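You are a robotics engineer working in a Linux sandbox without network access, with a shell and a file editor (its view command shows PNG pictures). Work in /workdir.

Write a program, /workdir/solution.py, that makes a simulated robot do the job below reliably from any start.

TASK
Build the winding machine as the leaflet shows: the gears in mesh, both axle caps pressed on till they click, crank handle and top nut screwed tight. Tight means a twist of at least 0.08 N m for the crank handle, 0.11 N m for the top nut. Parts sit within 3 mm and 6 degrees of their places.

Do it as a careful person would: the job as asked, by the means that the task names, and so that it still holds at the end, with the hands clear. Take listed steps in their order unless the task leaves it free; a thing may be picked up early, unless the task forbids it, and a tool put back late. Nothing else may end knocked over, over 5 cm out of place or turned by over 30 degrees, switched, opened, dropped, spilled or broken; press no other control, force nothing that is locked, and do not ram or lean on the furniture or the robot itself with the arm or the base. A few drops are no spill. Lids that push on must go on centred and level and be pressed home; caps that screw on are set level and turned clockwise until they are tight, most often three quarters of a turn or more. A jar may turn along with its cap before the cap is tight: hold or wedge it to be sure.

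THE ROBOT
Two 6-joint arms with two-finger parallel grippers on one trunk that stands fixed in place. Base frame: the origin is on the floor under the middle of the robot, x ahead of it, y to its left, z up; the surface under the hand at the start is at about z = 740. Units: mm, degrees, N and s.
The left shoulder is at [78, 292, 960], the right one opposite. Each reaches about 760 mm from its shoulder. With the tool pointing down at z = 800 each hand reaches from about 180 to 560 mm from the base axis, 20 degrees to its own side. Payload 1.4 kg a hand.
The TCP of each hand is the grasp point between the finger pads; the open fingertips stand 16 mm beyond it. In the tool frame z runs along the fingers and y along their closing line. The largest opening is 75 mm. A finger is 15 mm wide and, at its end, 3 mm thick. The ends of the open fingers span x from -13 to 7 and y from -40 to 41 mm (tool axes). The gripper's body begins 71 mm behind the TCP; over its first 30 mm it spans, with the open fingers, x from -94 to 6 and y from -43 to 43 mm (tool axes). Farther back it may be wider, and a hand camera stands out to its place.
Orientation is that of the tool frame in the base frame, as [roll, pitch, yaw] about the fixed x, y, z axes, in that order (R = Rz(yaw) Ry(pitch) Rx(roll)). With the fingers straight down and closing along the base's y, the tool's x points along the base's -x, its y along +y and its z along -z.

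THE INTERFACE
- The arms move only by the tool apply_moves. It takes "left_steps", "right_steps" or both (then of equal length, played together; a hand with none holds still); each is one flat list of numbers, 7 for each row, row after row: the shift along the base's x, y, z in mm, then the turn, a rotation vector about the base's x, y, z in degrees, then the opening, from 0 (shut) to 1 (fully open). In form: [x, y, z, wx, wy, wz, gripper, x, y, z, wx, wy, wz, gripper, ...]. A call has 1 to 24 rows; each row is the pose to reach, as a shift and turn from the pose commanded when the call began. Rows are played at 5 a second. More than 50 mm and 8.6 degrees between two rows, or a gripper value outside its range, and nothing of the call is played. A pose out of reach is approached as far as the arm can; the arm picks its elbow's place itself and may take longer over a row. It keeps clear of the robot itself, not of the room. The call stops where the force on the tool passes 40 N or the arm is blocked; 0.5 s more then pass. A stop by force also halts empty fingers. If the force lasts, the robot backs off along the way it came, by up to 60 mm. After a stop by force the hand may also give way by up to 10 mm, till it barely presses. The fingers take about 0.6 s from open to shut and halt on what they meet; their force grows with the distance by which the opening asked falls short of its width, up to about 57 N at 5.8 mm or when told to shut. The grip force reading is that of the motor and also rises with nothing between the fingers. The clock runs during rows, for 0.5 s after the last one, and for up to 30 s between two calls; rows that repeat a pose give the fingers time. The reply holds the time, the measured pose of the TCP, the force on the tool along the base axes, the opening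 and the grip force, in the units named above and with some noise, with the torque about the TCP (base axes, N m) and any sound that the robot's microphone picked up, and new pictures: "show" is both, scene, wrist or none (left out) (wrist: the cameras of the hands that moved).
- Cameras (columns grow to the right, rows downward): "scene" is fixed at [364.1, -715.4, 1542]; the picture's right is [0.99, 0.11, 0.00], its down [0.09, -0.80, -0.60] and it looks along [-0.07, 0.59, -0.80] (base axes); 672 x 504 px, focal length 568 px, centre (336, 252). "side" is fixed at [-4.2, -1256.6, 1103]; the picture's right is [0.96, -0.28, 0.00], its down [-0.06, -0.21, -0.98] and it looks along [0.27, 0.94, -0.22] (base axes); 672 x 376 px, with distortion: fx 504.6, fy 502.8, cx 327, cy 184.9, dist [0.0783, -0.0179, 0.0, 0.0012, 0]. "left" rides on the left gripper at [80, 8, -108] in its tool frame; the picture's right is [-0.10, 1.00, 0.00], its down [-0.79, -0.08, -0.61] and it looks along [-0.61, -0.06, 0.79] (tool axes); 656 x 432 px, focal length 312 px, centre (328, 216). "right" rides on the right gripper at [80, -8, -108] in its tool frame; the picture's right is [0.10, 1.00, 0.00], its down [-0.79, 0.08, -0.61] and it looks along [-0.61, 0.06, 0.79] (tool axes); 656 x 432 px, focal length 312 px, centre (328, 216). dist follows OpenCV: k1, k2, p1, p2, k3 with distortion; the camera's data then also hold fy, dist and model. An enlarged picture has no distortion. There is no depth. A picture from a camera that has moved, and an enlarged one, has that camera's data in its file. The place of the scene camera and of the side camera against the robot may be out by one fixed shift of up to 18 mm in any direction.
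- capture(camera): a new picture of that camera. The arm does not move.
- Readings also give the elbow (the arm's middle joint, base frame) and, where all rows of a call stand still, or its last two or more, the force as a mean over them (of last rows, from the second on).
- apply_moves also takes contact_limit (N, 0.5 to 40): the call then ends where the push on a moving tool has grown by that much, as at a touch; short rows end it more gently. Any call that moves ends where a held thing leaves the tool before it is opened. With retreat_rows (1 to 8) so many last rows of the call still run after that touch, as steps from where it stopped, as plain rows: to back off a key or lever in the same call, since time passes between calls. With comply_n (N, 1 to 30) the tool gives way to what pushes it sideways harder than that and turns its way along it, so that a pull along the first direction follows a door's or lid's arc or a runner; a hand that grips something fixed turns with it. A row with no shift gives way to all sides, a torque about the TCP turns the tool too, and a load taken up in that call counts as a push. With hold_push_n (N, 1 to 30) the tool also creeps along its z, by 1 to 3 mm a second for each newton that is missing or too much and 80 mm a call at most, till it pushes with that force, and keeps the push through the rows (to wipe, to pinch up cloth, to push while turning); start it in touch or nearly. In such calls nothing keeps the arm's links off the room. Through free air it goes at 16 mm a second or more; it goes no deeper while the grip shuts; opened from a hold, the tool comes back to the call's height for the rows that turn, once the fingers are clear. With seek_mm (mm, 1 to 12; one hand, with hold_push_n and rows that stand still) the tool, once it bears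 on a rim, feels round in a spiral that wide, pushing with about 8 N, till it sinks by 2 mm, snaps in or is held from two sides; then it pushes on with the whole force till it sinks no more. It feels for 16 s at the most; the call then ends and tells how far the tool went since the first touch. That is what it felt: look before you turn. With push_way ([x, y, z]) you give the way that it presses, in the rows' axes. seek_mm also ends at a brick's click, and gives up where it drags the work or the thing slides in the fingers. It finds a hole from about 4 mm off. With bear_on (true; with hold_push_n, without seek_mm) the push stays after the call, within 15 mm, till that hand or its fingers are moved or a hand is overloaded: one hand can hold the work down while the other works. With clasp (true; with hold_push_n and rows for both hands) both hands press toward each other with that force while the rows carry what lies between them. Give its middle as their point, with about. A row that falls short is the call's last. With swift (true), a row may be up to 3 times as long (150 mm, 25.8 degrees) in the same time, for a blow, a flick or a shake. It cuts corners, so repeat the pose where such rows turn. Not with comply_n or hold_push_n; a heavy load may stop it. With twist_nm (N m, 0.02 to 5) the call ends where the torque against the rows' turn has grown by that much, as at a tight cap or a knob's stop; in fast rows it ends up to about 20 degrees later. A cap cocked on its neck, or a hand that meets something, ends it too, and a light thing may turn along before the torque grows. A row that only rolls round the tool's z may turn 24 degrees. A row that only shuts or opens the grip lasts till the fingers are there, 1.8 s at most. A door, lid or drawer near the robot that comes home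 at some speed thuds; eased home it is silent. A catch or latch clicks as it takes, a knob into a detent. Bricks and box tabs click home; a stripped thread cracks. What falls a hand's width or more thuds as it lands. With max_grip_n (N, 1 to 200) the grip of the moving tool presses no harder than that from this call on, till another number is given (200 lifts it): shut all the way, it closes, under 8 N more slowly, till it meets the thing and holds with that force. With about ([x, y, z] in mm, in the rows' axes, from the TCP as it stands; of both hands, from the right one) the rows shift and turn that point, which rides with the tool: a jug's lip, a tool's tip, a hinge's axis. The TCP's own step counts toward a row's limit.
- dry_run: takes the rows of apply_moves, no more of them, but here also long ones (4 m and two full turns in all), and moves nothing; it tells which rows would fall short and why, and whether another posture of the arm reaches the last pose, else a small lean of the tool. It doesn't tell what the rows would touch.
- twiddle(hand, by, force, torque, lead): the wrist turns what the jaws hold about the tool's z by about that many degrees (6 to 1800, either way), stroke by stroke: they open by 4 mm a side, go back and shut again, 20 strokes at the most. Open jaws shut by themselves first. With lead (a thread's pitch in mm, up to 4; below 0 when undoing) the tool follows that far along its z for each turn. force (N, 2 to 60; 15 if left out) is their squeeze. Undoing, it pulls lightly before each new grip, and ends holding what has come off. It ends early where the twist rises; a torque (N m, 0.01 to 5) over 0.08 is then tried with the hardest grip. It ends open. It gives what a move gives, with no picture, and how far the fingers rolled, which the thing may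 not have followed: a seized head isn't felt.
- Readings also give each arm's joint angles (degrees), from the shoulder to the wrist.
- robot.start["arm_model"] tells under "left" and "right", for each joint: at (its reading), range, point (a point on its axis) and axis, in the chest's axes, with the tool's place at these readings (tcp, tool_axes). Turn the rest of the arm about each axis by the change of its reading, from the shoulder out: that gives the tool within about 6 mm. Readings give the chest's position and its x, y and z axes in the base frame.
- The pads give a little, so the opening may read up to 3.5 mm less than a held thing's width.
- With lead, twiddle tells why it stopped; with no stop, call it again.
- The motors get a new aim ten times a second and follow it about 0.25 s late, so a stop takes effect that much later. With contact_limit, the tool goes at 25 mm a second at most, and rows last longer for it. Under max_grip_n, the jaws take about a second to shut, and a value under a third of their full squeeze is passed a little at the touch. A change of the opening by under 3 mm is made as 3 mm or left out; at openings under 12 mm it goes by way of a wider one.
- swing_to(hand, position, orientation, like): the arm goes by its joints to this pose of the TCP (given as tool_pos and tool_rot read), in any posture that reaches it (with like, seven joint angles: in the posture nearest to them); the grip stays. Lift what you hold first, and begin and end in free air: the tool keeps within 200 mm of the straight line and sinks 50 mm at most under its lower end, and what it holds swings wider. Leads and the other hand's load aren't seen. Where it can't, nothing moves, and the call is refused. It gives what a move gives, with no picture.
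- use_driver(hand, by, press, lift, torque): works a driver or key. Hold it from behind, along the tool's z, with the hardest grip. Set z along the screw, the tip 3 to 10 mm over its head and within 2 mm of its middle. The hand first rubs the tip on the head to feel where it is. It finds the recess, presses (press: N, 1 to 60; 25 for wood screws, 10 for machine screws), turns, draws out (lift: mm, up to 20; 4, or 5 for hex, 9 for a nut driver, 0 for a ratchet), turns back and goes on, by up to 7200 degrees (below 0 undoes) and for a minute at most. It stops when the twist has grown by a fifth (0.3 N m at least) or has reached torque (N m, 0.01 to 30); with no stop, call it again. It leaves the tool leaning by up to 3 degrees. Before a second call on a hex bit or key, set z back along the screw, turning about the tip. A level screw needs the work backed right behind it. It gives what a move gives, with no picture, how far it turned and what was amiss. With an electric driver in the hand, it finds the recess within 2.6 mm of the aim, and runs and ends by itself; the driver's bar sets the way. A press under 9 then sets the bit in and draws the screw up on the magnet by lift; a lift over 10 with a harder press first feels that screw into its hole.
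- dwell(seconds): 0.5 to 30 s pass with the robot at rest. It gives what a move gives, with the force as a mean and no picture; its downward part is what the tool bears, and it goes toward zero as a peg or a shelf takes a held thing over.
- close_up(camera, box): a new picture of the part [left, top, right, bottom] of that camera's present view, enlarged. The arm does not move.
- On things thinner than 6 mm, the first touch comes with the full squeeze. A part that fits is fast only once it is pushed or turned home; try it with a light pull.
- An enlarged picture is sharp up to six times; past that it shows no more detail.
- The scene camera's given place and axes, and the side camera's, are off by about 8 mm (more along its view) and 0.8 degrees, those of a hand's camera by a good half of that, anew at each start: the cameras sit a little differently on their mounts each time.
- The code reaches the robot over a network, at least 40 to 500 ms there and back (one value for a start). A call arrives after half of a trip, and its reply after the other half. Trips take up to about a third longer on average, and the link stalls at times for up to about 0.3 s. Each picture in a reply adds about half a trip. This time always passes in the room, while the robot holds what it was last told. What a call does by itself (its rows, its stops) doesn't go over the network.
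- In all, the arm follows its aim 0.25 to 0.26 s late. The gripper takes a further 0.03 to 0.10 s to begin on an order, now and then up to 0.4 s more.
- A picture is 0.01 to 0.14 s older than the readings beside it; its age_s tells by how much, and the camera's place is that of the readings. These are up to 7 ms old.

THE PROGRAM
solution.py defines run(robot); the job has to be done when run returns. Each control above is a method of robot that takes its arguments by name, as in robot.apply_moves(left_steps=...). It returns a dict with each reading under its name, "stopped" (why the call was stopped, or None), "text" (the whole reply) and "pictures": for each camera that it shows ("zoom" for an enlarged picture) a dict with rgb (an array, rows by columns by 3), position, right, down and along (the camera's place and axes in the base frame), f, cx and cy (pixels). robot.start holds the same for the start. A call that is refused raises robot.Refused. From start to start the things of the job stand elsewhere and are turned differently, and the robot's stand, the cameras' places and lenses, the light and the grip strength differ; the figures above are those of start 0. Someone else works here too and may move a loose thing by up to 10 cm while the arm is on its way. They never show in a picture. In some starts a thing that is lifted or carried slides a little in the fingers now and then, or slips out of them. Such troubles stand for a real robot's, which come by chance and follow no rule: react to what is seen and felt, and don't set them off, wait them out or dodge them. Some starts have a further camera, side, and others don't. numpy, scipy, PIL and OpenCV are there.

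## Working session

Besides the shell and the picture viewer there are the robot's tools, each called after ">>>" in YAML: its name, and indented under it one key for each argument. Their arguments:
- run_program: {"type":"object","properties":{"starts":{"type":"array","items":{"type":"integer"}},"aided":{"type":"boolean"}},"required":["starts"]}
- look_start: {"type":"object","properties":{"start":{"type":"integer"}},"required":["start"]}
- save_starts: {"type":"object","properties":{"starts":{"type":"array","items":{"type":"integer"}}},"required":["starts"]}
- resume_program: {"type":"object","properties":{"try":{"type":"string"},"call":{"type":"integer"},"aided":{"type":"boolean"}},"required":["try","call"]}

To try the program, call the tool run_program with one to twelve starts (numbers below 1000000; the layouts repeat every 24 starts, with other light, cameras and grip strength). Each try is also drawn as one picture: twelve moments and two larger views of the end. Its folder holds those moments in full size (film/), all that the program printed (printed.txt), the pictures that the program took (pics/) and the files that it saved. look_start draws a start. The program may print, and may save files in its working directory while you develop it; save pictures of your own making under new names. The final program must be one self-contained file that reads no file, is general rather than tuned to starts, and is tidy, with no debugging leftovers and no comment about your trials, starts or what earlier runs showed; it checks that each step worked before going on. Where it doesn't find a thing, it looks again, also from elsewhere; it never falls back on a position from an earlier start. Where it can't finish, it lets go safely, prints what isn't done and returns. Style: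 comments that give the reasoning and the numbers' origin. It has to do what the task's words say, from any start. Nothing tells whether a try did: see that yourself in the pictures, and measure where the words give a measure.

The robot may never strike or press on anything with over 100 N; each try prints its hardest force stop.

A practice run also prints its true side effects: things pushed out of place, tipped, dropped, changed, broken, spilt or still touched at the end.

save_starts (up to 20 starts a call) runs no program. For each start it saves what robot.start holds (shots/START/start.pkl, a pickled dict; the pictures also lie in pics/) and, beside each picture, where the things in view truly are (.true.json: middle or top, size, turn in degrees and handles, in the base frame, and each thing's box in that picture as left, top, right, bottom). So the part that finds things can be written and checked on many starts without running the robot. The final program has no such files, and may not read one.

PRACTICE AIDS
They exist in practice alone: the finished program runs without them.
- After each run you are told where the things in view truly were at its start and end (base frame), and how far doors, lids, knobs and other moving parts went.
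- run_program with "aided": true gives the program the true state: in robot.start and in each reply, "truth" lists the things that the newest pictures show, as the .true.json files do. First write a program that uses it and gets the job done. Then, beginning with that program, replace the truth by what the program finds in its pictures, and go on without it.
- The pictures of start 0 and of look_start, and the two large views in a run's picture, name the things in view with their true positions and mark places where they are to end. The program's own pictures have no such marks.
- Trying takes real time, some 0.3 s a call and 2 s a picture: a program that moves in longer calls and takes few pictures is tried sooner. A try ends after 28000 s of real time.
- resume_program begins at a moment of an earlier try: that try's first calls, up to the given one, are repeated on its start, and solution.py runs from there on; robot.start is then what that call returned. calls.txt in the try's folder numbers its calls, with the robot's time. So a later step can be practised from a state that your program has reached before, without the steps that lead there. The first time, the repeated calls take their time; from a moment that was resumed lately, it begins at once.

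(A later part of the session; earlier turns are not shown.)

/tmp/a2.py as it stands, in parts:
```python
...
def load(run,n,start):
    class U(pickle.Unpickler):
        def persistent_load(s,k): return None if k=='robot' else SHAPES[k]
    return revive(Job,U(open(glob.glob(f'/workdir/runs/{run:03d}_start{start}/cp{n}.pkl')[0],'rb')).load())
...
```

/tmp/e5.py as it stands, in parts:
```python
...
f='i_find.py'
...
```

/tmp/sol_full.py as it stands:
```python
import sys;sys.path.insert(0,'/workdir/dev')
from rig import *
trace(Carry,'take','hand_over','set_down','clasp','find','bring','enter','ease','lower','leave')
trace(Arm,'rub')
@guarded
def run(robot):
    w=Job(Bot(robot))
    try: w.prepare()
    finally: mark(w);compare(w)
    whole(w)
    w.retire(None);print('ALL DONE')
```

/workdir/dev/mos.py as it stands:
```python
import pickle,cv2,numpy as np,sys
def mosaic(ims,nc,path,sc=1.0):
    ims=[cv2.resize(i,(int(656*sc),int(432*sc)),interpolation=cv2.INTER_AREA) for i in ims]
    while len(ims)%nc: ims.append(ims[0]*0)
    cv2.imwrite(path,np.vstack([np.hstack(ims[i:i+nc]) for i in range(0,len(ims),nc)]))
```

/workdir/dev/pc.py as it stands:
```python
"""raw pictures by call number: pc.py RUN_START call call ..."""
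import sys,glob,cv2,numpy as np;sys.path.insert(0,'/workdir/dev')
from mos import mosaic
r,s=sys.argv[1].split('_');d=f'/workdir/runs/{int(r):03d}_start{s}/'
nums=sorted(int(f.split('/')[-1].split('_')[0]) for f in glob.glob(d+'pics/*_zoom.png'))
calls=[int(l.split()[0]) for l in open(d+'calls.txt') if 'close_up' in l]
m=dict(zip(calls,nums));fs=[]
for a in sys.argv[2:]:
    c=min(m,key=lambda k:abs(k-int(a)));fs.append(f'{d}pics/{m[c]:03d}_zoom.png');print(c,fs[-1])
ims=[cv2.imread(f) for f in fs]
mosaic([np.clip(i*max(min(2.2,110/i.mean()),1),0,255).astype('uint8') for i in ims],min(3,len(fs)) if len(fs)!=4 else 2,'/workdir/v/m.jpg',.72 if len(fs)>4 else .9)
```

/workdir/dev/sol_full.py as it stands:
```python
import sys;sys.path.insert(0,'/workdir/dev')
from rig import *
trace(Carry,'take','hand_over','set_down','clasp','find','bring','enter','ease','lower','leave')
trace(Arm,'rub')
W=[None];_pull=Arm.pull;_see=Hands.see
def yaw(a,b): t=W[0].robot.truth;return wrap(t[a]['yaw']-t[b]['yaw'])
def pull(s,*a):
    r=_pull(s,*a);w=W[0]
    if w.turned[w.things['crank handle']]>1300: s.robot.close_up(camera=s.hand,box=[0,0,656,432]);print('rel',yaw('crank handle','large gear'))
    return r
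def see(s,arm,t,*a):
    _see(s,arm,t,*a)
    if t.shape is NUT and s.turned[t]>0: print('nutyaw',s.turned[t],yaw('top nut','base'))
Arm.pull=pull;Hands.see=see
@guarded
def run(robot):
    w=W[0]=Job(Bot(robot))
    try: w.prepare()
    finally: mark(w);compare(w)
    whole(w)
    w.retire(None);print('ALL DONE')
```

View /workdir/v/m.jpg

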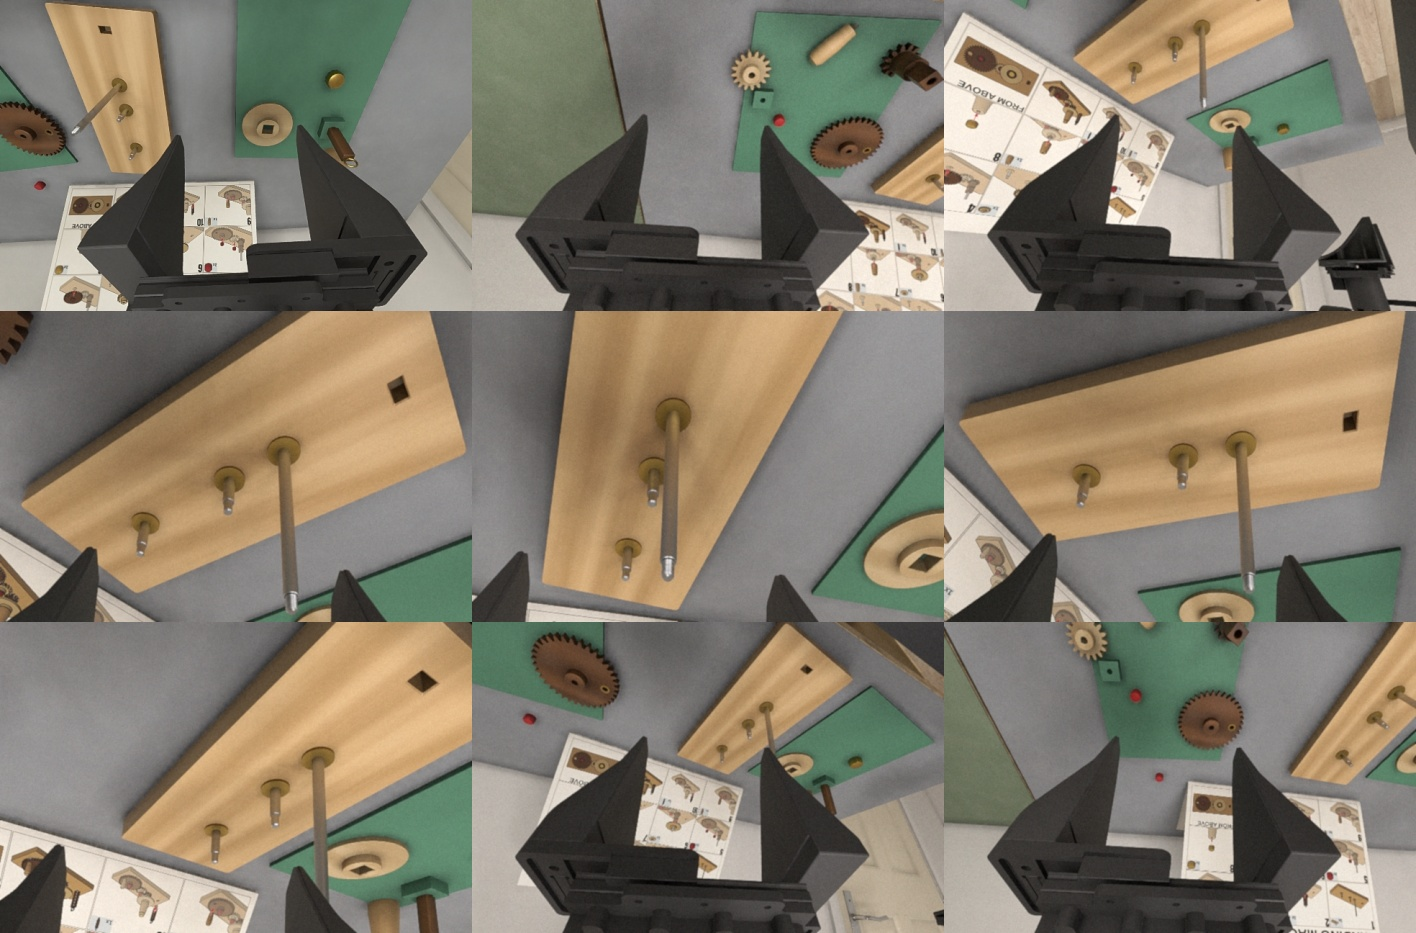

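```bash
cd /workdir; cmp final.py dev/final_054.py && cp dev/sol_full.py solution.py; cat /tmp/tight.py; cat dev/rig.py | head -80
```

```text
import sys,glob,re
for d in sorted(glob.glob(f'/workdir/runs/{int(sys.argv[1]):03d}_start*')):
    L=open(d+'/log.txt').read().split('\n');out=[];rel=None;rows=[]
    for l in L:
        if l.startswith('rel'): rel=float(l.split()[1])
        elif l.startswith('wind') and rel is not None: p=l.split();rows.append((rel,float(p[2]),9*(p[4]=='True')));rel=None
        elif l.startswith('stroke') and rows: rows.append(None)
    if not rows: continue
    end=[r for r in rows if r][-1][0]
    print(d[-2:],'H',' '.join('|' if r is None else f'{(r[0]-end+90)%360-90:.0f}:{r[1]*1000:.0f}'+('s' if r[2]>7 else '') for r in rows[-13:]))
    n=[(int(l.split()[1]),float(l.split()[2])) for l in L if l.startswith('nutyaw')]
    print('   N',' '.join(f'{b[0]}:{(a[1]-b[1]+30)%360-30:.0f}' for a,b in list(zip(n,n[1:]))[-7:]))
"""practice harness: truth seeding, logging, checkpoints"""
import sys,glob,importlib;sys.path.insert(0,'/workdir/src')
top=importlib.import_module(sorted(glob.glob('/workdir/src/?_*.py'))[-1].split('/')[-1][:-3])
globals().update({k:v for k,v in vars(top).items() if not k.startswith('__')})
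import pickle,time,io,traceback,g_sight,b_shape
np.set_printoptions(precision=2,suppress=True,linewidth=190)
NAMES={'machine base':'base','gear board':'right board','machine parts board':'left board','axle cap':'first cap','axle cap2':'second cap'}
def truth(r):
    d={}
    for t in r.get('truth',[]):
        n=t['name'];n=n+'2' if NAMES.get(n,n) in d else n;d[NAMES.get(n,n)]=t
    return d
class Bot:
    def __init__(s,robot,n=0): s.r=robot;s.n=n;s.start=robot.start;s.Refused=robot.Refused;s.last=robot.start;s.truth=truth(robot.start)
    def __getattr__(s,k):
        def f(**a):
            r=getattr(s.r,k)(**a);s.n+=1
            if 'time_s' in r: s.last=r
            s.truth.update(truth(r))
            for l in r['text'].splitlines():
                if 'sound' in l or 'heard' in l or 'short' in l or 'reach' in l or 'clear' in l: print('   ##',s.n,l[:150])
            if r.get('stopped'): print('   ## stop',s.n,r['stopped'][:150])
            return r
        return f
def draw(pic,items,others=()):
    im=pic.rgb[:,:,::-1].copy()
    for i,(sh,T) in enumerate(items):
        P,V=visible_edges(sh,T,pic,[x for j,x in enumerate(items) if j!=i and not isinstance(sh,Fingers)]+list(others),spacing=6)
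        for u in pic.pixels(P): cv2.circle(im,tuple(np.rint(u*16).astype(int)),9,[(255,255,0),(255,0,255),(0,255,255),(255,128,0)][i%4],-1,cv2.LINE_AA,4)
    return im
LOG=[];VERB=[1]
_match=Sight.match;_measure=Sight.measure
def match(s,arm,pic,t,*a,**k):
    r=_match(s,arm,pic,t,*a,**k);s._m.append(r);return r
def measure(s,arm,pic,t,*a,**k):
    s._m=[];T0=t.seen_from(arm.camera)[0];c=time.process_time();ok=_measure(s,arm,pic,t,*a,**k);c=time.process_time()-c
    T=t.seen_from(arm.camera)[0];d=gap6(T,T0,t.shape.mid);n=s.robot.n
    if VERB[0]: print(f'   {n} {arm.hand[0]} {t.name[-8:]:8s} f{pic.f:.0f} sc',*[f'{m[0]:.2f}' for m in s._m],'d',np.round(d,1),f'{c:.1f}s' if ok else 'FAILED')
    cv2.imwrite(f'd{n:04d}{t.name[-4:].strip()}.jpg',draw(pic,[(t.shape,T)],s.hiders(arm,t)),[1,85])
    LOG.append(dict(n=n,name=t.name,hand=arm.hand,jpg=cv2.imencode('.jpg',pic.rgb,[1,97])[1],f=pic.f,c=pic.centre,T=T,T0=T0,cam=arm.camera.pose,gap=arm.gap,tool=inv(arm.camera.local),q=arm.q,way=arm.way,held=t.parent is arm,W=t.pose,score=max(m[0] for m in s._m),ok=ok,
       all={o.name:o.pose for o in s.things.values() if o.known}))
    s._m=[];return ok
Sight.match=match;Sight.measure=measure;Sight._m=[]
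def seed(w,n,t):
    sh=KIT[n];c=np.array(t['centre']);R=rot([0,0,t['yaw']])
    if 'board' in n: c[2]=740+sh.mid[2]
    if n=="base": c[2]=740.6+sh.mid[2]
    w.things[n].put(pose(c-R@sh.mid,R),spread((1,1,.4),(1,1,1) if t['tilt']==0 else (12,12,3)) if sh not in SLABS else spread((1,1,.2),(.05,.05,.6)))
SHAPES={k:v for k,v in vars(top).items() if isinstance(v,Shape)}
class P(pickle.Pickler):
    def persistent_id(s,o):
        if isinstance(o,Bot): return 'robot'
        if isinstance(o,Shape): return next((k for k,v in SHAPES.items() if v is o),None)
def mark(w,name=''):
    P(open(f'cp{w.robot.n}.pkl','wb')).dump({k:v for k,v in w.__dict__.items() if k!='steps'});print(f'== checkpoint {w.robot.n} {name} t={w.robot.last["time_s"]:.0f} real={time.time()-T00:.0f} cpu={time.process_time():.0f}')
def restore(cls,robot,run,n,start='*'):
    bot=Bot(robot,n)
    class U(pickle.Unpickler):
        def persistent_load(s,k): return bot if k=='robot' else SHAPES[k]
    d=U(open(glob.glob(f'/workdir/runs/{run:03d}_start{start}/cp{n}.pkl')[0],'rb')).load()
    return revive(cls,d)
def revive(cls,d):
    for a in d["arms"].values(): a.__dict__.setdefault("clicked",False)
    w=cls.__new__(cls);w.robot=None;w.__dict__.update(d);o=Steps.__init__;Steps.__init__=lambda s,r:None
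    try: cls.__init__(w,w.robot or type('R',(),dict(Refused=Trouble)))
    finally: Steps.__init__=o
    w.__dict__.update(d);return w
def whole(w,first=0,last=10):
    for st in w.steps[first:last]:
        print('=====',st[0]);w.build(*st)
        try: rel(w,st[0])
        except KeyError: pass
        mark(w)
def rel(w,n):
    T=w.robot.truth;b=T['base'];t=T[n] if 'cap' not in n else min([T['first cap'],T['second cap']],key=lambda c:np.linalg.norm(w.things[n].mid-c['centre']));p=rot([0,0,-b['yaw']])@(np.array(t['centre'])-b['centre'])
    print(f'   TRUE {n}: in base',p[:2],'foot',t['foot_top_z'][0]-761,'top',t['foot_top_z'][1]-761,'yaw',wrap(t['yaw']-b['yaw']),'tilt',t['tilt'],'base',b['centre'][:2],b['yaw'],b['tilt'])
def trace(cls,*names):
    for n in names:
        def mk(f,n):
            def g(s,*a,**k):
```

>>> run_program:
  starts: [98,102,108,114,22,113]
  aided: true

```text
start 98: the program ran to its end; ended at 1902 s after 1067 calls; force stops 0; side effects: none; picture: runs/056_start98/film.png
truly, at the start (base frame, mm): machine base middle [497.0, -49.0, 816.0], turned -70.0 degrees; large gear middle [616.0, -447.0, 757.0], turned 8.0 degrees; idler gear middle [345.0, -453.0, 756.0], turned -36.0 degrees; spindle gear middle [496.0, -259.0, 780.0], turned -12.0 degrees; yarn plate middle [517.0, 214.0, 754.0], turned 28.0 degrees; winding core middle [321.0, 201.0, 774.0], turned 137.0 degrees; yarn guide middle [510.0, 368.0, 801.0], turned 9.0 degrees; axle cap middle [377.0, -366.0, 753.0], turned 149.0 degrees; axle cap middle [361.0, -261.0, 753.0], turned 67.0 degrees; crank handle middle [602.0, -317.0, 755.0], turned 171.0 degrees; top nut middle [600.0, 365.0, 752.0], turned -90.0 degrees; gear board middle [478.0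, -345.0, 749.0], turned -93.0 degrees; machine parts board middle [460.0, 300.0, 751.0], turned -81.0 degrees
truly, at the end (base frame, mm): machine base middle [482.0, -54.0, 816.0], turned -75.0 degrees; large gear middle [501.0, -127.0, 775.0], turned 59.0 degrees; idler gear middle [482.0, -51.0, 775.0], turned -143.0 degrees; spindle gear middle [470.0, -10.0, 798.0], turned 65.0 degrees; yarn plate middle [470.0, -10.0, 812.0], turned 67.0 degrees; winding core middle [470.0, -10.0, 850.0], turned 157.0 degrees; yarn guide middle [452.0, 62.0, 801.0], turned -76.0 degrees; axle cap middle [501.0, -127.0, 794.0], turned 126.0 degrees; axle cap middle [481.0, -51.0, 794.0], turned 11.0 degrees; crank handle middle [521.0, -94.0, 796.0], turned -75.0 degrees; top nut middle [471.0, -10.0, 890.0], turned -104.0 degrees; gear board middle [478.0, -345.0, 749.0], turned -93.0 degrees; machine parts board middle [460.0, 300.0, 751.0], turned -81.0 degrees
truly, parts that move: light switch rocker turns from -7 (shut) to 7 (open) degrees: 7 at the start, 7 to 7 on the way, 7 at the end

start 102: the program ran to its end; ended at 2208 s after 1097 calls; force stops 0; side effects: none; picture: runs/056_start102/film.png
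truly, at the start (base frame, mm): machine base middle [440.0, -132.0, 816.0], turned 62.0 degrees; large gear middle [523.0, -387.0, 757.0], turned -89.0 degrees; idler gear middle [312.0, -357.0, 756.0], turned 165.0 degrees; spindle gear middle [344.0, -459.0, 780.0], turned 138.0 degrees; yarn plate middle [564.0, 129.0, 754.0], turned -115.0 degrees; winding core middle [511.0, 301.0, 774.0], turned -177.0 degrees; yarn guide middle [526.0, 235.0, 801.0], turned 0.0 degrees; axle cap middle [566.0, -559.0, 747.0], turned -73.0 degrees; axle cap middle [426.0, -552.0, 747.0], turned 175.0 degrees; crank handle middle [429.0, -385.0, 755.0], turned 148.0 degrees; top nut middle [418.0, 194.0, 754.0], turned -54.0 degrees; gear board middle [459.0, -424.0, 749.0], turned -89.0 degrees; machine parts board middle [466.0, 175.0, 751.0], turned -90.0 degrees
truly, at the end (base frame, mm): machine base middle [432.0, -130.0, 816.0], turned 63.0 degrees; large gear middle [466.0, -64.0, 775.0], turned 36.0 degrees; idler gear middle [430.0, -133.0, 775.0], turned 88.0 degrees; spindle gear middle [411.0, -172.0, 798.0], turned -131.0 degrees; yarn plate middle [411.0, -172.0, 812.0], turned -129.0 degrees; winding core middle [411.0, -172.0, 850.0], turned 51.0 degrees; yarn guide middle [378.0, -237.0, 801.0], turned 63.0 degrees; axle cap middle [430.0, -134.0, 794.0], turned -114.0 degrees; axle cap middle [466.0, -64.0, 794.0], turned -125.0 degrees; crank handle middle [496.0, -41.0, 796.0], turned -102.0 degrees; top nut middle [411.0, -171.0, 890.0], turned -60.0 degrees; gear board middle [459.0, -424.0, 749.0], turned -89.0 degrees; machine parts board middle [466.0, 175.0, 751.0], turned -90.0 degrees

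start 108: the program ran to its end; ended at 2974 s after 1499 calls; force stops 0; side effects: none; picture: runs/056_start108/film.png
truly, at the start (base frame, mm): machine base middle [501.0, 66.0, 816.0], turned -160.0 degrees; large gear middle [601.0, -175.0, 757.0], turned -17.0 degrees; idler gear middle [465.0, -211.0, 757.0], turned 10.0 degrees; spindle gear middle [415.0, -363.0, 778.0], turned -28.0 degrees; yarn plate middle [557.0, 297.0, 754.0], turned -108.0 degrees; winding core middle [541.0, 474.0, 774.0], turned -15.0 degrees; yarn guide middle [578.0, 395.0, 801.0], turned -18.0 degrees; axle cap middle [398.0, -175.0, 753.0], turned -49.0 degrees; axle cap middle [360.0, -272.0, 747.0], turned 146.0 degrees; crank handle middle [690.0, -320.0, 749.0], turned 25.0 degrees; top nut middle [442.0, 273.0, 754.0], turned -175.0 degrees; gear board middle [522.0, -236.0, 749.0], turned -88.0 degrees; machine parts board middle [503.0, 356.0, 751.0], turned -108.0 degrees
truly, at the end (base frame, mm): machine base middle [501.0, 66.0, 816.0], turned -160.0 degrees; large gear middle [431.0, 40.0, 775.0], turned 116.0 degrees; idler gear middle [505.0, 67.0, 775.0], turned 16.0 degrees; spindle gear middle [544.0, 81.0, 798.0], turned -142.0 degrees; yarn plate middle [544.0, 81.0, 812.0], turned -51.0 degrees; winding core middle [307.0, 218.0, 758.0], turned -137.0 degrees; yarn guide middle [578.0, 395.0, 801.0], turned -18.0 degrees; axle cap middle [505.0, 67.0, 794.0], turned -60.0 degrees; axle cap middle [431.0, 41.0, 794.0], turned 156.0 degrees; crank handle middle [690.0, -320.0, 749.0], turned 25.0 degrees; top nut middle [442.0, 273.0, 754.0], turned -175.0 degrees; gear board middle [522.0, -236.0, 749.0], turned -88.0 degrees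; machine parts board middle [503.0, 356.0, 751.0], turned -108.0 degrees
EXC Trouble('the winding core could not be fitted') ['run:89', 'run:20', 'whole:70', 'build:140']

start 114: the program ran to its end; ended at 1843 s after 1068 calls; force stops 0; side effects: none; picture: runs/056_start114/film.png
truly, at the start (base frame, mm): machine base middle [368.0, 36.0, 816.0], turned -105.0 degrees; large gear middle [514.0, -283.0, 757.0], turned -96.0 degrees; idler gear middle [402.0, -251.0, 757.0], turned -87.0 degrees; spindle gear middle [274.0, -383.0, 780.0], turned 74.0 degrees; yarn plate middle [500.0, 322.0, 754.0], turned -85.0 degrees; winding core middle [408.0, 302.0, 776.0], turned -168.0 degrees; yarn guide middle [456.0, 417.0, 801.0], turned 8.0 degrees; axle cap middle [288.0, -246.0, 753.0], turned -7.0 degrees; axle cap middle [576.0, -381.0, 747.0], turned 116.0 degrees; crank handle middle [251.0, -223.0, 752.0], turned 131.0 degrees; top nut middle [393.0, 414.0, 754.0], turned -27.0 degrees; gear board middle [407.0, -290.0, 749.0], turned -90.0 degrees; machine parts board middle [405.0, 349.0, 751.0], turned -82.0 degrees
truly, at the end (base frame, mm): machine base middle [362.0, 49.0, 816.0], turned -96.0 degrees; large gear middle [354.0, -25.0, 775.0], turned -138.0 degrees; idler gear middle [363.0, 53.0, 775.0], turned -172.0 degrees; spindle gear middle [367.0, 96.0, 798.0], turned -125.0 degrees; yarn plate middle [367.0, 96.0, 812.0], turned -33.0 degrees; winding core middle [367.0, 96.0, 850.0], turned -123.0 degrees; yarn guide middle [375.0, 169.0, 801.0], turned -96.0 degrees; axle cap middle [354.0, -25.0, 794.0], turned 30.0 degrees; axle cap middle [363.0, 53.0, 794.0], turned -164.0 degrees; crank handle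 middle [326.0, -50.0, 796.0], turned -144.0 degrees; top nut middle [367.0, 95.0, 890.0], turned -22.0 degrees; machine parts board middle [405.0, 349.0, 751.0], turned -82.0 degrees; gear board middle [407.0, -290.0, 749.0], turned -90.0 degrees

start 22: the program ran to its end; ended at 2567 s after 1232 calls; force stops 0; side effects: none; picture: runs/056_start22/film.png
truly, at the start (base frame, mm): machine base middle [493.0, 38.0, 816.0], turned -148.0 degrees; large gear middle [521.0, -225.0, 757.0], turned 132.0 degrees; idler gear middle [377.0, -242.0, 757.0], turned 106.0 degrees; spindle gear middle [371.0, -370.0, 778.0], turned 155.0 degrees; yarn plate middle [489.0, 350.0, 754.0], turned -3.0 degrees; winding core middle [398.0, 221.0, 776.0], turned -62.0 degrees; yarn guide middle [562.0, 401.0, 801.0], turned 5.0 degrees; axle cap middle [389.0, -313.0, 753.0], turned -11.0 degrees; axle cap middle [649.0, -368.0, 753.0], turned -39.0 degrees; crank handle middle [685.0, -260.0, 749.0], turned 39.0 degrees; top nut middle [368.0, 380.0, 754.0], turned 31.0 degrees; machine parts board middle [508.0, 335.0, 751.0], turned -85.0 degrees; gear board middle [515.0, -292.0, 749.0], turned -84.0 degrees
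truly, at the end (base frame, mm): machine base middle [487.0, 43.0, 816.0], turned -149.0 degrees; large gear middle [423.0, 4.0, 775.0], turned 45.0 degrees; idler gear middle [490.0, 45.0, 775.0], turned -13.0 degrees; spindle gear middle [526.0, 68.0, 798.0], turned 170.0 degrees; yarn plate middle [526.0, 68.0, 812.0], turned -8.0 degrees; winding core middle [526.0, 68.0, 850.0], turned -8.0 degrees; yarn guide middle [589.0, 106.0, 801.0], turned -149.0 degrees; axle cap middle [490.0, 45.0, 794.0], turned 0.0 degrees; axle cap middle [423.0, 4.0, 794.0], turned 3.0 degrees; crank handle middle [450.0, 31.0, 796.0], turned -80.0 degrees; top nut middle [526.0, 67.0, 890.0], turned 42.0 degrees; machine parts board middle [508.0, 335.0, 751.0], turned -85.0 degrees; gear board middle [515.0, -292.0, 749.0], turned -84.0 degrees
truly, parts that move: light switch rocker turns from -7 (shut) to 7 (open) degrees: 7 at the start, 7 to 7 on the way, 7 at the end

start 113: the program ran to its end; ended at 2349 s after 1176 calls; force stops 0; side effects: none; picture: runs/056_start113/film.png
truly, at the start (base frame, mm): machine base middle [324.0, -83.0, 816.0], turned -178.0 degrees; large gear middle [432.0, -276.0, 757.0], turned -172.0 degrees; idler gear middle [219.0, -287.0, 756.0], turned 175.0 degrees; spindle gear middle [468.0, -455.0, 780.0], turned -44.0 degrees; yarn plate middle [250.0, 192.0, 754.0], turned -81.0 degrees; winding core middle [417.0, 286.0, 776.0], turned -94.0 degrees; yarn guide middle [424.0, 341.0, 801.0], turned 5.0 degrees; axle cap middle [207.0, -421.0, 747.0], turned 43.0 degrees; axle cap middle [365.0, -364.0, 753.0], turned 32.0 degrees; crank handle middle [185.0, -388.0, 749.0], turned 36.0 degrees;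 top nut middle [471.0, 336.0, 754.0], turned -85.0 degrees; machine parts board middle [369.0, 276.0, 751.0], turned -85.0 degrees; gear board middle [369.0, -371.0, 749.0], turned -89.0 degrees; machine leaflet middle [649.0, -112.0, 873.0], turned -90.0 degrees
truly, at the end (base frame, mm): machine base middle [325.0, -83.0, 816.0], turned -178.0 degrees; large gear middle [250.0, -86.0, 775.0], turned -134.0 degrees; idler gear middle [329.0, -83.0, 775.0], turned 160.0 degrees; spindle gear middle [371.0, -81.0, 798.0], turned 171.0 degrees; yarn plate middle [371.0, -81.0, 812.0], turned -7.0 degrees; winding core middle [371.0, -81.0, 850.0], turned -7.0 degrees; yarn guide middle [445.0, -78.0, 801.0], turned -178.0 degrees; axle cap middle [250.0, -86.0, 794.0], turned 114.0 degrees; axle cap middle [329.0, -83.0, 794.0], turned -156.0 degrees; crank handle middle [224.0, -113.0, 796.0], turned 1.0 degrees; top nut middle [371.0, -81.0, 890.0], turned 156.0 degrees; gear board middle [369.0, -371.0, 749.0], turned -89.0 degrees; machine parts board middle [369.0, 276.0, 751.0], turned -85.0 degrees
```

```bash
cd /workdir; cp final.py solution.py; python3 /tmp/tight.py 56; cat l.sh; grep -n "===== winding core" runs/056_start108/log.txt; sed -n '/===== winding core/,$p' runs/056_start108/log.txt | grep -vE "^   [0-9]+ [lr] " | cut -c1-150 | head -120
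```

```text
02 H 0:76 | -1:44 -1:79 -1:102 | -1:22 -1:60 0:54 -1:50 -1:83 -1:94 0:111s
   N 1760:159 1920:160 2080:159 2240:52 2400:0 2560:0 2720:0
13 H 71:8 51:4 36:23 18:7 13:48 9:61 5:70 1:79 | 1:20 1:23 1:59 0:103
   N 1760:159 1920:158 2080:160 2240:57 2400:0 2560:0 2720:0
14 H | 8:60 1:59 0:71 1:84 1:92 1:72s | 0:43 1:53 1:62 1:76 0:88s
   N 1760:158 1920:159 2080:159 2240:57 2400:0 2560:0 2720:0
22 H 13:32 1:43 1:61 1:72 1:84 1:92 1:95 | 0:26 1:57 1:75 0:87 0:106s
   N 2200:36 2300:0 2400:0 2500:0 2600:0 2700:0 2800:0
98 H 1:65 | 0:32 1:53 0:42 1:63 0:72 0:76s | 0:20 0:52 1:66 0:67s
   N 2200:40 2300:0 2400:0 2500:0 2600:0 2700:-1 2800:0
#!/bin/bash
# compact log: l.sh RUN_START [from-pattern] [width]
d=/workdir/runs/$(printf %03d ${1%_*})_start${1#*_}
sed -n "/${2:-.}/,\$p" $d/log.txt | grep -v "sc 0.[5-9]\|^tries\|^rect\|^flips\|^insert\|^At the\| clasp \| find \|^FOLLOW\|^Traceback\|^  File\|^    [a-z]" | grep -v '^    [ ~a-z^]*[~^]' | sed "s/', '/ /g; s/the commanded pose is now the measured one//" | cut -c1-${3:-170}
363:===== winding core
===== winding core
 546 find winding core -> 
 558 clasp left winding core 33.0 -> 
 561 take left winding core 33.0 -> 1.00
recess [0.6  0.6  0.56 0.53 0.52 0.54 0.53 0.53 0.6 ]
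 575 bring left 88.0 -> 
 593 lower left 59.2 90.0 2.5 0.0 -> 59.47
 593 enter left 71.2 12.0 90.0 -> 
 597 lower left 50.0 90.0 3.0 0.0 -> 50.38
 601 lower left 40.0 90.0 3.0 0.0 -> 41.69
 605 lower left 27.0 90.0 3.0 0.0 -> 33.28
 608 rub 1.5 0.0 -> 
TROUBLE 619 the left arm is far off its aim ['build:129', 'put_core:117', 'enter:227', 'trim:235']
At the winding core: the left arm is far off its aim.
rose 5.3077089261639685
rect base 0.6691911 [540.  84.] 19.999999999999996
flips [(0.28, 0.06), (0.27, 0.05), (0.37, 0.24), (0.49, 0.48), (0.35, 0.19), (0.37, 0.23), (0.62, 0.56), (0.77, 0.77)]
TROUBLE 634 the winding core is not where it was ['build:129', 'put_core:111', 'read_recess:99', 'show_underside:93', 'see:89', '__init__:20']
At the winding core: the winding core is not where it was.
rect base 0.59420913 [524.  84.] 19.999999999999996
flips [(0.27, 0.04), (0.27, 0.05), (0.32, 0.14), (0.75, 0.73)]
spots [4.9] [356.13 170.03 795.18]
 655 set_down left -> 
 668 find winding core -> 
 679 clasp left winding core 33.0 -> 
   ## stop 681 stopped in row 6 (left hand): the held thing left the tool; the commanded pose is now the measured one
TROUBLE 682 the left arm was stopped in row 6 (left hand): the held thing left the tool ['lift:136', 'rise:201', 'line:195', 'follow:162', 'send:127',
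FOLLOW 682 the left arm was stopped in row 6 (left hand): the held thing left the tool from [ 20.84   7.59 150.51 -18.3   82.01  -6.52] to [ 20.84   1
At the winding core: the left arm was stopped in row 6 (left hand): the held thing left the tool.
rect base 0.5720655 [504.  64.] 24.0
flips [(0.22, -0.06), (0.7, 0.73)]
tries [('g core', 94, 0.21, 248, np.float64(0.61)), ('g core', 12, 0.2, 262, np.float64(0.6)), ('g core', 0, 0.18, 282, np.float64(0.57)), ('g core', 
tries [('g core', 12, 0.04, 199, np.float64(0.55)), ('g core', 94, 0.05, 231, np.float64(0.54))]
TROUBLE 800 the winding core is not to be seen ['build:129', 'obtain:224', 'find:333']
At the winding core: the winding core is not to be seen.
rect base 0.5513718 [500.  68.] 19.999999999999996
flips [(0.2, -0.11), (0.68, 0.75)]
TROUBLE 917 the winding core is not to be seen ['build:129', 'obtain:224', 'find:333']
At the winding core: the winding core is not to be seen.
rect base 0.60725135 [504.  60.] 15.999999999999996
flips [(0.25, -0.01), (0.7, 0.74)]
tries [('g core', 94, 0.05, 232, np.float64(0.78)), ('g core', 12, 0.04, 247, np.float64(0.75)), ('g core', 0, 0.04, 227, np.float64(0.7)), ('g core',
TROUBLE 1035 the winding core is not to be seen ['build:129', 'obtain:224', 'find:333']
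At the winding core: the winding core is not to be seen.
rect base 0.56946635 [504.  64.] 24.0
flips [(0.22, -0.06), (0.69, 0.71)]
TROUBLE 1151 the winding core is not to be seen ['build:129', 'obtain:224', 'find:333']
At the winding core: the winding core is not to be seen.
rect base 0.5634458 [504.  64.] 24.0
flips [(0.22, -0.07), (0.68, 0.73)]
TROUBLE 1267 the winding core is not to be seen ['build:129', 'obtain:224', 'find:333']
At the winding core: the winding core is not to be seen.
rect base 0.56087315 [500.  68.] 19.999999999999996
flips [(0.2, -0.09), (0.7, 0.74)]
TROUBLE 1383 the winding core is not to be seen ['build:129', 'obtain:224', 'find:333']
At the winding core: the winding core is not to be seen.
rect base 0.56755364 [504.  64.] 24.0
flips [(0.22, -0.06), (0.73, 0.72)]
TROUBLE 1499 the winding core is not to be seen ['build:129', 'obtain:224', 'find:333']
At the winding core: the winding core is not to be seen.
TROUBLE 1499 the winding core could not be fitted ['build:140']
Traceback (most recent call last):
  File "/workdir/dev/rig.py", line 89, in run
    try: f(robot)
         ~^^^^^^^
  File "solution.py", line 20, in run
    whole(w)
    ~~~~~^^^
  File "/workdir/dev/rig.py", line 70, in whole
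    print('=====',st[0]);w.build(*st)
                         ~~~~~~~^^^^^
  File "/workdir/src/l_run.py", line 140, in build
    raise Trouble(f"the {name} could not be fitted")
a_math.Trouble: the winding core could not be fitted
```

```bash
cd /workdir; sed -n '/ 679 clasp/,/TROUBLE 800/p' runs/056_start108/log.txt | cut -c1-200 | head -30; python3 - <<'E'
import json,glob,numpy as np
d='/workdir/runs/056_start108/'
nums=sorted(int(f.split('/')[-1].split('_')[0]) for f in glob.glob(d+'pics/*_zoom.png'))
calls=[int(l.split()[0]) for l in open(d+'calls.txt') if 'close_up' in l]
for c,n in zip(calls,nums):
    if 682<c<800:
        j=json.load(open(f'{d}pics/{n:03d}_zoom.json'));R=np.array([j['right'],j['down'],j['along']]);P=R@(np.array([307,218,758])-j['position'])
        u=j['f']*P[:2]/P[2]+[j['cx'],j['cy']]
        if 0<u[0]<656 and 0<u[1]<432: print(c,np.round(j['position']),round(j['f']),u.round(),round(P[2]))
E
```

```text
 679 clasp left winding core 33.0 -> 
   ## stop 681 stopped in row 6 (left hand): the held thing left the tool; the commanded pose is now the measured one
TROUBLE 682 the left arm was stopped in row 6 (left hand): the held thing left the tool ['lift:136', 'rise:201', 'line:195', 'follow:162', 'send:127', 'heed:133']
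FOLLOW 682 the left arm was stopped in row 6 (left hand): the held thing left the tool from [ 20.84   7.59 150.51 -18.3   82.01  -6.52] to [ 20.84   1.68 148.31 -10.24  82.01  -6.52] at [ 20.83   1.67
At the winding core: the left arm was stopped in row 6 (left hand): the held thing left the tool.
rect base 0.5720655 [504.  64.] 24.0
flips [(0.22, -0.06), (0.7, 0.73)]
   692 l base     f525 sc 0.79 d [ 0.2  0.5 -0.7 -0.1 -0.  -0. ] 0.7s
   694 l base     f526 sc 0.71 0.71 d [-1.3 -0.3 -0.5  0.  -0.1 -0.1] 0.9s
   698 r base     f565 sc 0.89 d [-2.3 -0.2 -0.4  0.  -0.2 -0. ] 0.2s
   702 l base     f460 sc 0.76 d [ 0.6 -0.2 -0.1  0.   0.1 -0. ] 0.3s
   703 l dle gear f1290 sc 0.58 d [ 0.  -0.   0.1  0.1 -0.3  0.2] 1.2s
tries [('g core', 94, 0.21, 248, np.float64(0.61)), ('g core', 12, 0.2, 262, np.float64(0.6)), ('g core', 0, 0.18, 282, np.float64(0.57)), ('g core', 180, 0.19, 285, np.float64(0.56))]
tries [('g core', 12, 0.04, 199, np.float64(0.55)), ('g core', 94, 0.05, 231, np.float64(0.54))]
TROUBLE 800 the winding core is not to be seen ['build:129', 'obtain:224', 'find:333']
705 [ 260.  256. 1009.] 312 [331.  43.] 225
707 [ 226.  192. 1099.] 312 [384.  13.] 291
709 [ 259.  422. 1099.] 312 [223. 128.] 366
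714 [ 202. -239. 1038.] 312 [485. 202.] 488
720 [ 350. -240. 1040.] 312 [609. 156.] 397
723 [ 144.  582. 1042.] 312 [100. 154.] 390
734 [ 231. -313. 1097.] 312 [628. 206.] 457
```

```bash
cd /workdir; python3 dev/pc.py 56_108 705 707 709 714 720 723; tail -22 runs/056_start108/log.txt | head -3 | cut -c1-100; sed -n '/ 605 lower/,/ 655 set_down/p' runs/056_start108/log.txt | cut -c1-130
```

```text
705 /workdir/runs/056_start108/pics/762_zoom.png
707 /workdir/runs/056_start108/pics/764_zoom.png
709 /workdir/runs/056_start108/pics/766_zoom.png
714 /workdir/runs/056_start108/pics/771_zoom.png
720 /workdir/runs/056_start108/pics/777_zoom.png
723 /workdir/runs/056_start108/pics/781_zoom.png
flips [(0.22, -0.06), (0.73, 0.72)]
   1393 l base     f520 sc 0.78 d [ 0.1  0.1 -0.6 -0.1 -0.  -0. ] 0.5s
   1395 l base     f529 sc 0.75 0.75 d [ 0.  -0.2 -0.3  0.   0.  -0. ] 1.1s
 605 lower left 27.0 90.0 3.0 0.0 -> 33.28
 608 rub 1.5 0.0 -> 
   609 l ing core f748 sc 0.56 0.37 d [ 0.5  0.2 -0.2  0.7  0.6 -3.3] 0.4s
   610 r base     f858 sc 0.89 d [ 0.1  0.  -0.1  0.  -0.   0. ] 0.2s
   610 r dle gear f858 sc 0.72 d [ 0.   0.   0.1 -0.1  0.2 -0.1] 0.1s
   610 r ing core f858 sc 0.67 0.75 d [-0.4  0.2 -0.9 -3.4 -0.8 -0.5] 0.2s
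   611 l base     f637 sc 0.62 d [-0.8  0.2 -0.1 -0.  -0.1 -0. ] 0.2s
   611 l dle gear f637 sc 0.58 d [ 0.  -0.1  0.2  0.  -0.1 -0.1] 0.1s
   613 l ing core f750 sc 0.56 0.37 d [ 0.4  0.1 -0.2  1.  -2.  -2.7] 0.4s
   614 r base     f863 sc 0.90 d [-0.  0. -0. -0.  0.  0.] 0.2s
   614 r dle gear f863 sc 0.73 d [-0.   0.   0.1  0.1  0.1 -0.1] 0.1s
   614 r ing core f863 sc 0.66 0.75 d [ 0.1  0.3 -0.6 -2.7 -0.8 -0.3] 0.2s
   615 l base     f643 sc 0.64 d [ 0.2 -0.2  0.1  0.   0.   0. ] 0.1s
   615 l dle gear f643 sc 0.59 d [ 0.  -0.   0.1  0.  -0.  -0.1] 0.1s
   617 l ing core f751 sc 0.54 0.38 d [ 0.3 -0.2 -0.   1.2 -7.4 -1. ] 0.4s
   618 r base     f866 sc 0.89 d [ 0.  0.  0. -0. -0.  0.] 0.2s
   618 r dle gear f866 sc 0.72 d [-0.   0.   0.   0.   0.  -0.1] 0.1s
   618 r ing core f866 sc 0.63 0.75 d [ 0.3  0.4 -0.7 -3.3 -1.  -0. ] 0.2s
   619 l base     f627 sc 0.59 0.60 d [ 0.9 -0.5  0.1  0.1  0.1  0.1] 0.6s
   619 l dle gear f627 sc 0.54 d [ 0.2 -0.1  0.2  0.  -0.1 -0.1] 0.1s
TROUBLE 619 the left arm is far off its aim ['build:129', 'put_core:117', 'enter:227', 'trim:235']
At the winding core: the left arm is far off its aim.
rose 5.3077089261639685
   626 l ing core f747 sc 0.57 0.40 d [ 0.2  0.   0.   1.1 -1.4 -3.3] 0.3s
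rect base 0.6691911 [540.  84.] 19.999999999999996
flips [(0.28, 0.06), (0.27, 0.05), (0.37, 0.24), (0.49, 0.48), (0.35, 0.19), (0.37, 0.23), (0.62, 0.56), (0.77, 0.77)]
   631 r base     f496 sc 0.84 d [-0.3  1.4 -0.5 -0.2  0.1  0.1] 0.6s
   634 l ing core f768 sc 0.31 0.35 d [0. 0. 0. 0. 0. 0.] FAILED
TROUBLE 634 the winding core is not where it was ['build:129', 'put_core:111', 'read_recess:99', 'show_underside:93', 'see:89', '_
At the winding core: the winding core is not where it was.
   640 l ing core f768 sc 0.30 0.32 d [0. 0. 0. 0. 0. 0.] FAILED
   641 l ing core f768 sc 0.29 0.34 d [0. 0. 0. 0. 0. 0.] FAILED
rect base 0.59420913 [524.  84.] 19.999999999999996
flips [(0.27, 0.04), (0.27, 0.05), (0.32, 0.14), (0.75, 0.73)]
   645 r base     f512 sc 0.84 d [-0.1  0.8 -0.3 -0.1  0.   0. ] 0.7s
spots [4.9] [356.13 170.03 795.18]
   648 l ing core f768 sc 0.28 0.60 d [ 0.2 -0.   3.1 -8.8  0.7  0.2] 0.2s
 655 set_down left -> 
```

View /workdir/v/m.jpg

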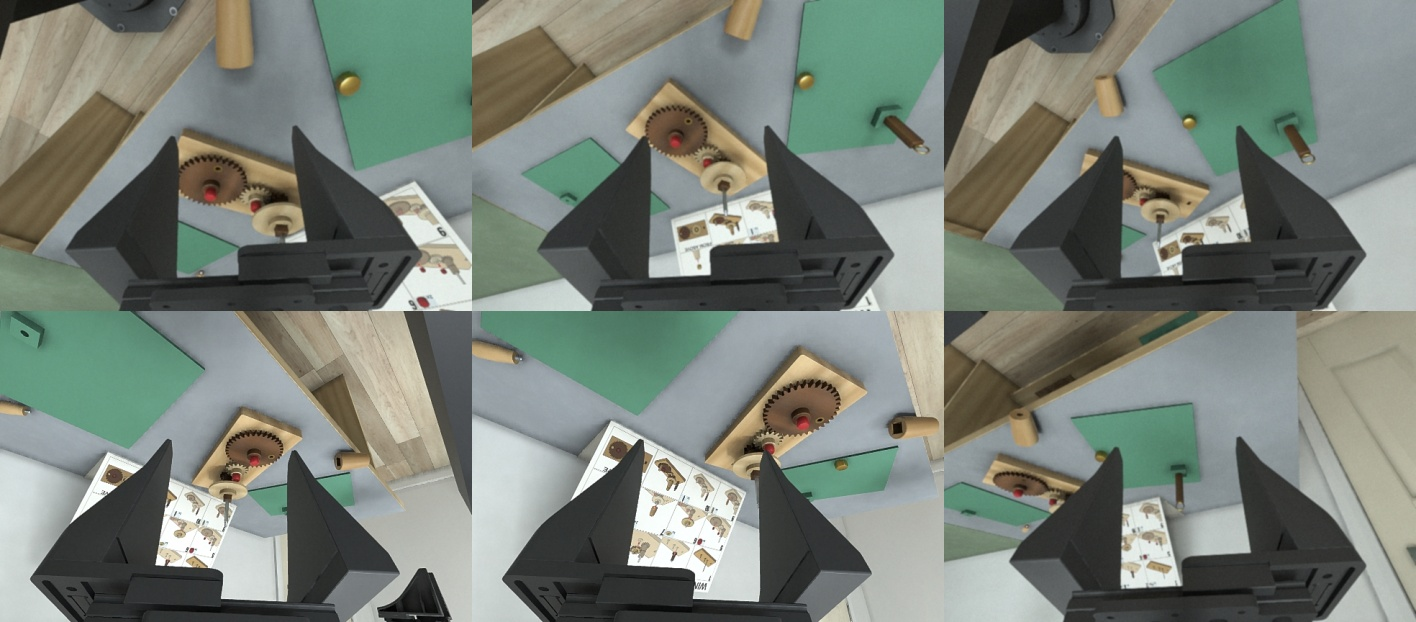

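```bash
cd /workdir; grep -H "^TROUBLE" runs/056_start{98,102,114,22,113}/log.txt | cut -c6-190; python3 mm.py 56_108_609core 56_108_610core 56_108_617core 56_108_618core 56_108_634core 56_108_648core >/dev/null; sed -n '/def enter/,/def leave/p' src/h_hands.py
```

```text
056_start102/log.txt:TROUBLE 389 the base is not where it was ['put_cap:159', 'leave:287', 'height:303', 'see_base:99', 'see:89', '__init__:20']
056_start114/log.txt:TROUBLE 785 there is no clear way for the left arm ['build:131', 'tighten_handle:333', 'surround:260', 'park:47', 'go:42']
056_start22/log.txt:TROUBLE 1113 the yarn guide is not where it was ['build:129', 'put_guide:124', 'enter:225', 'check:204', '__init__:20']
056_start22/log.txt:TROUBLE 1132 the yarn guide is not where it was ['build:129', 'put_guide:124', 'enter:225', 'check:204', '__init__:20']
056_start113/log.txt:TROUBLE 307 the first cap is not where it was ['build:129', 'obtain:232', 'take:110', 'see:89', '__init__:20']
    def enter(self, arm, seat, height, depth, period=0, near=None, guided=False):
        """Takes the held part's foot straight down through a roomy opening at this height over the seat.
        seat is a function, since each picture betters what is known of it."""
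        part = arm.held
        for rise in (12, 4):
            arm.line(raised(self.fitted(arm, seat(), period, near), height + rise), rise, part.local[:3, 3])
            self.check(arm, seat(), False)
        level = raised(self.fitted(arm, seat(), period, near), self.offset(part, seat())[2])
        arm.trim(level, part.local[:3, 3], 0.4, rolling=period > 0)
        self.lower(arm, seat, height - depth, period, 2.5, False)
        if not self.sunk(part, seat, height):
            self.ease(arm, seat, height, period, guided)
            self.lower(arm, seat, min(height - depth, self.offset(part, seat())[2]), period, 2.5, False)

    def ease(self, arm, seat, height, period=0, guided=False):
        """The same for a tight opening, from 2.5 mm over it: aims with the wrist and dips by the shoulder.
        A part that stays on the rim is rubbed in, but for the handle, under which the gear would turn."""
        part = arm.held

        def over():
            return self.offset(part, seat())[2] - height

        def goal():
            return raised(self.fitted(arm, seat(), period, guided=guided), height)

        for attempt in range(4):
            if self.sunk(part, seat, height):
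                return
            if attempt or not 0.7 < over() < 4.5:
                touched = guided or over() < 1
                arm.line(arm.dipped(goal(), -2.5, part.local[:3, 3]), 2.5, part.local[:3, 3], free=not touched)
                self.check(arm, seat(), touched)
            arm.trim(goal(), part.local[:3, 3], 0.22, rolling=period > 0)
            arm.dip(over() + bite(part) + 1.9, part.local[:3, 3])
            self.check(arm, seat())
            if part.shape is not HANDLE and not self.sunk(part, seat, height):
                arm.rub(part.local[:3, 3], 1.5 if guided else 0.7, 5 if period == 180 else 1.5 * (period > 0))
                self.check(arm, seat())
        if not self.sunk(part, seat, height):
            raise Trouble(f"the {part.name} does not go on")

    def lower(self, arm, seat, height, period=0, pace=6.0, guided=True):
        """Slides the held part down and tells how high over the seat it then is."""
        arm.line(raised(self.fitted(arm, seat(), period, guided=guided), height), pace, PAD, free=False)
        self.check(arm, seat())
        return self.offset(arm.held, seat())[2]

    def slide(self, arm, seat, heights, period=0, pace=6.0, guided=True):
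        """The same in stages, so that a part that binds is rubbed free before it drags the base along."""
        for height in heights:
            for _ in range(3):
                if self.lower(arm, seat, height, period, pace, guided) < height + 6:
                    break
                arm.rub(arm.held.local[:3, 3], 1.5, 0)
                self.check(arm, seat())
                if self.offset(arm.held, seat())[2] < height + 6:
                    break
            else:
                raise Trouble(f"the {arm.held.name} binds on its axle")

    def leave(self, arm, seat, rise):
```

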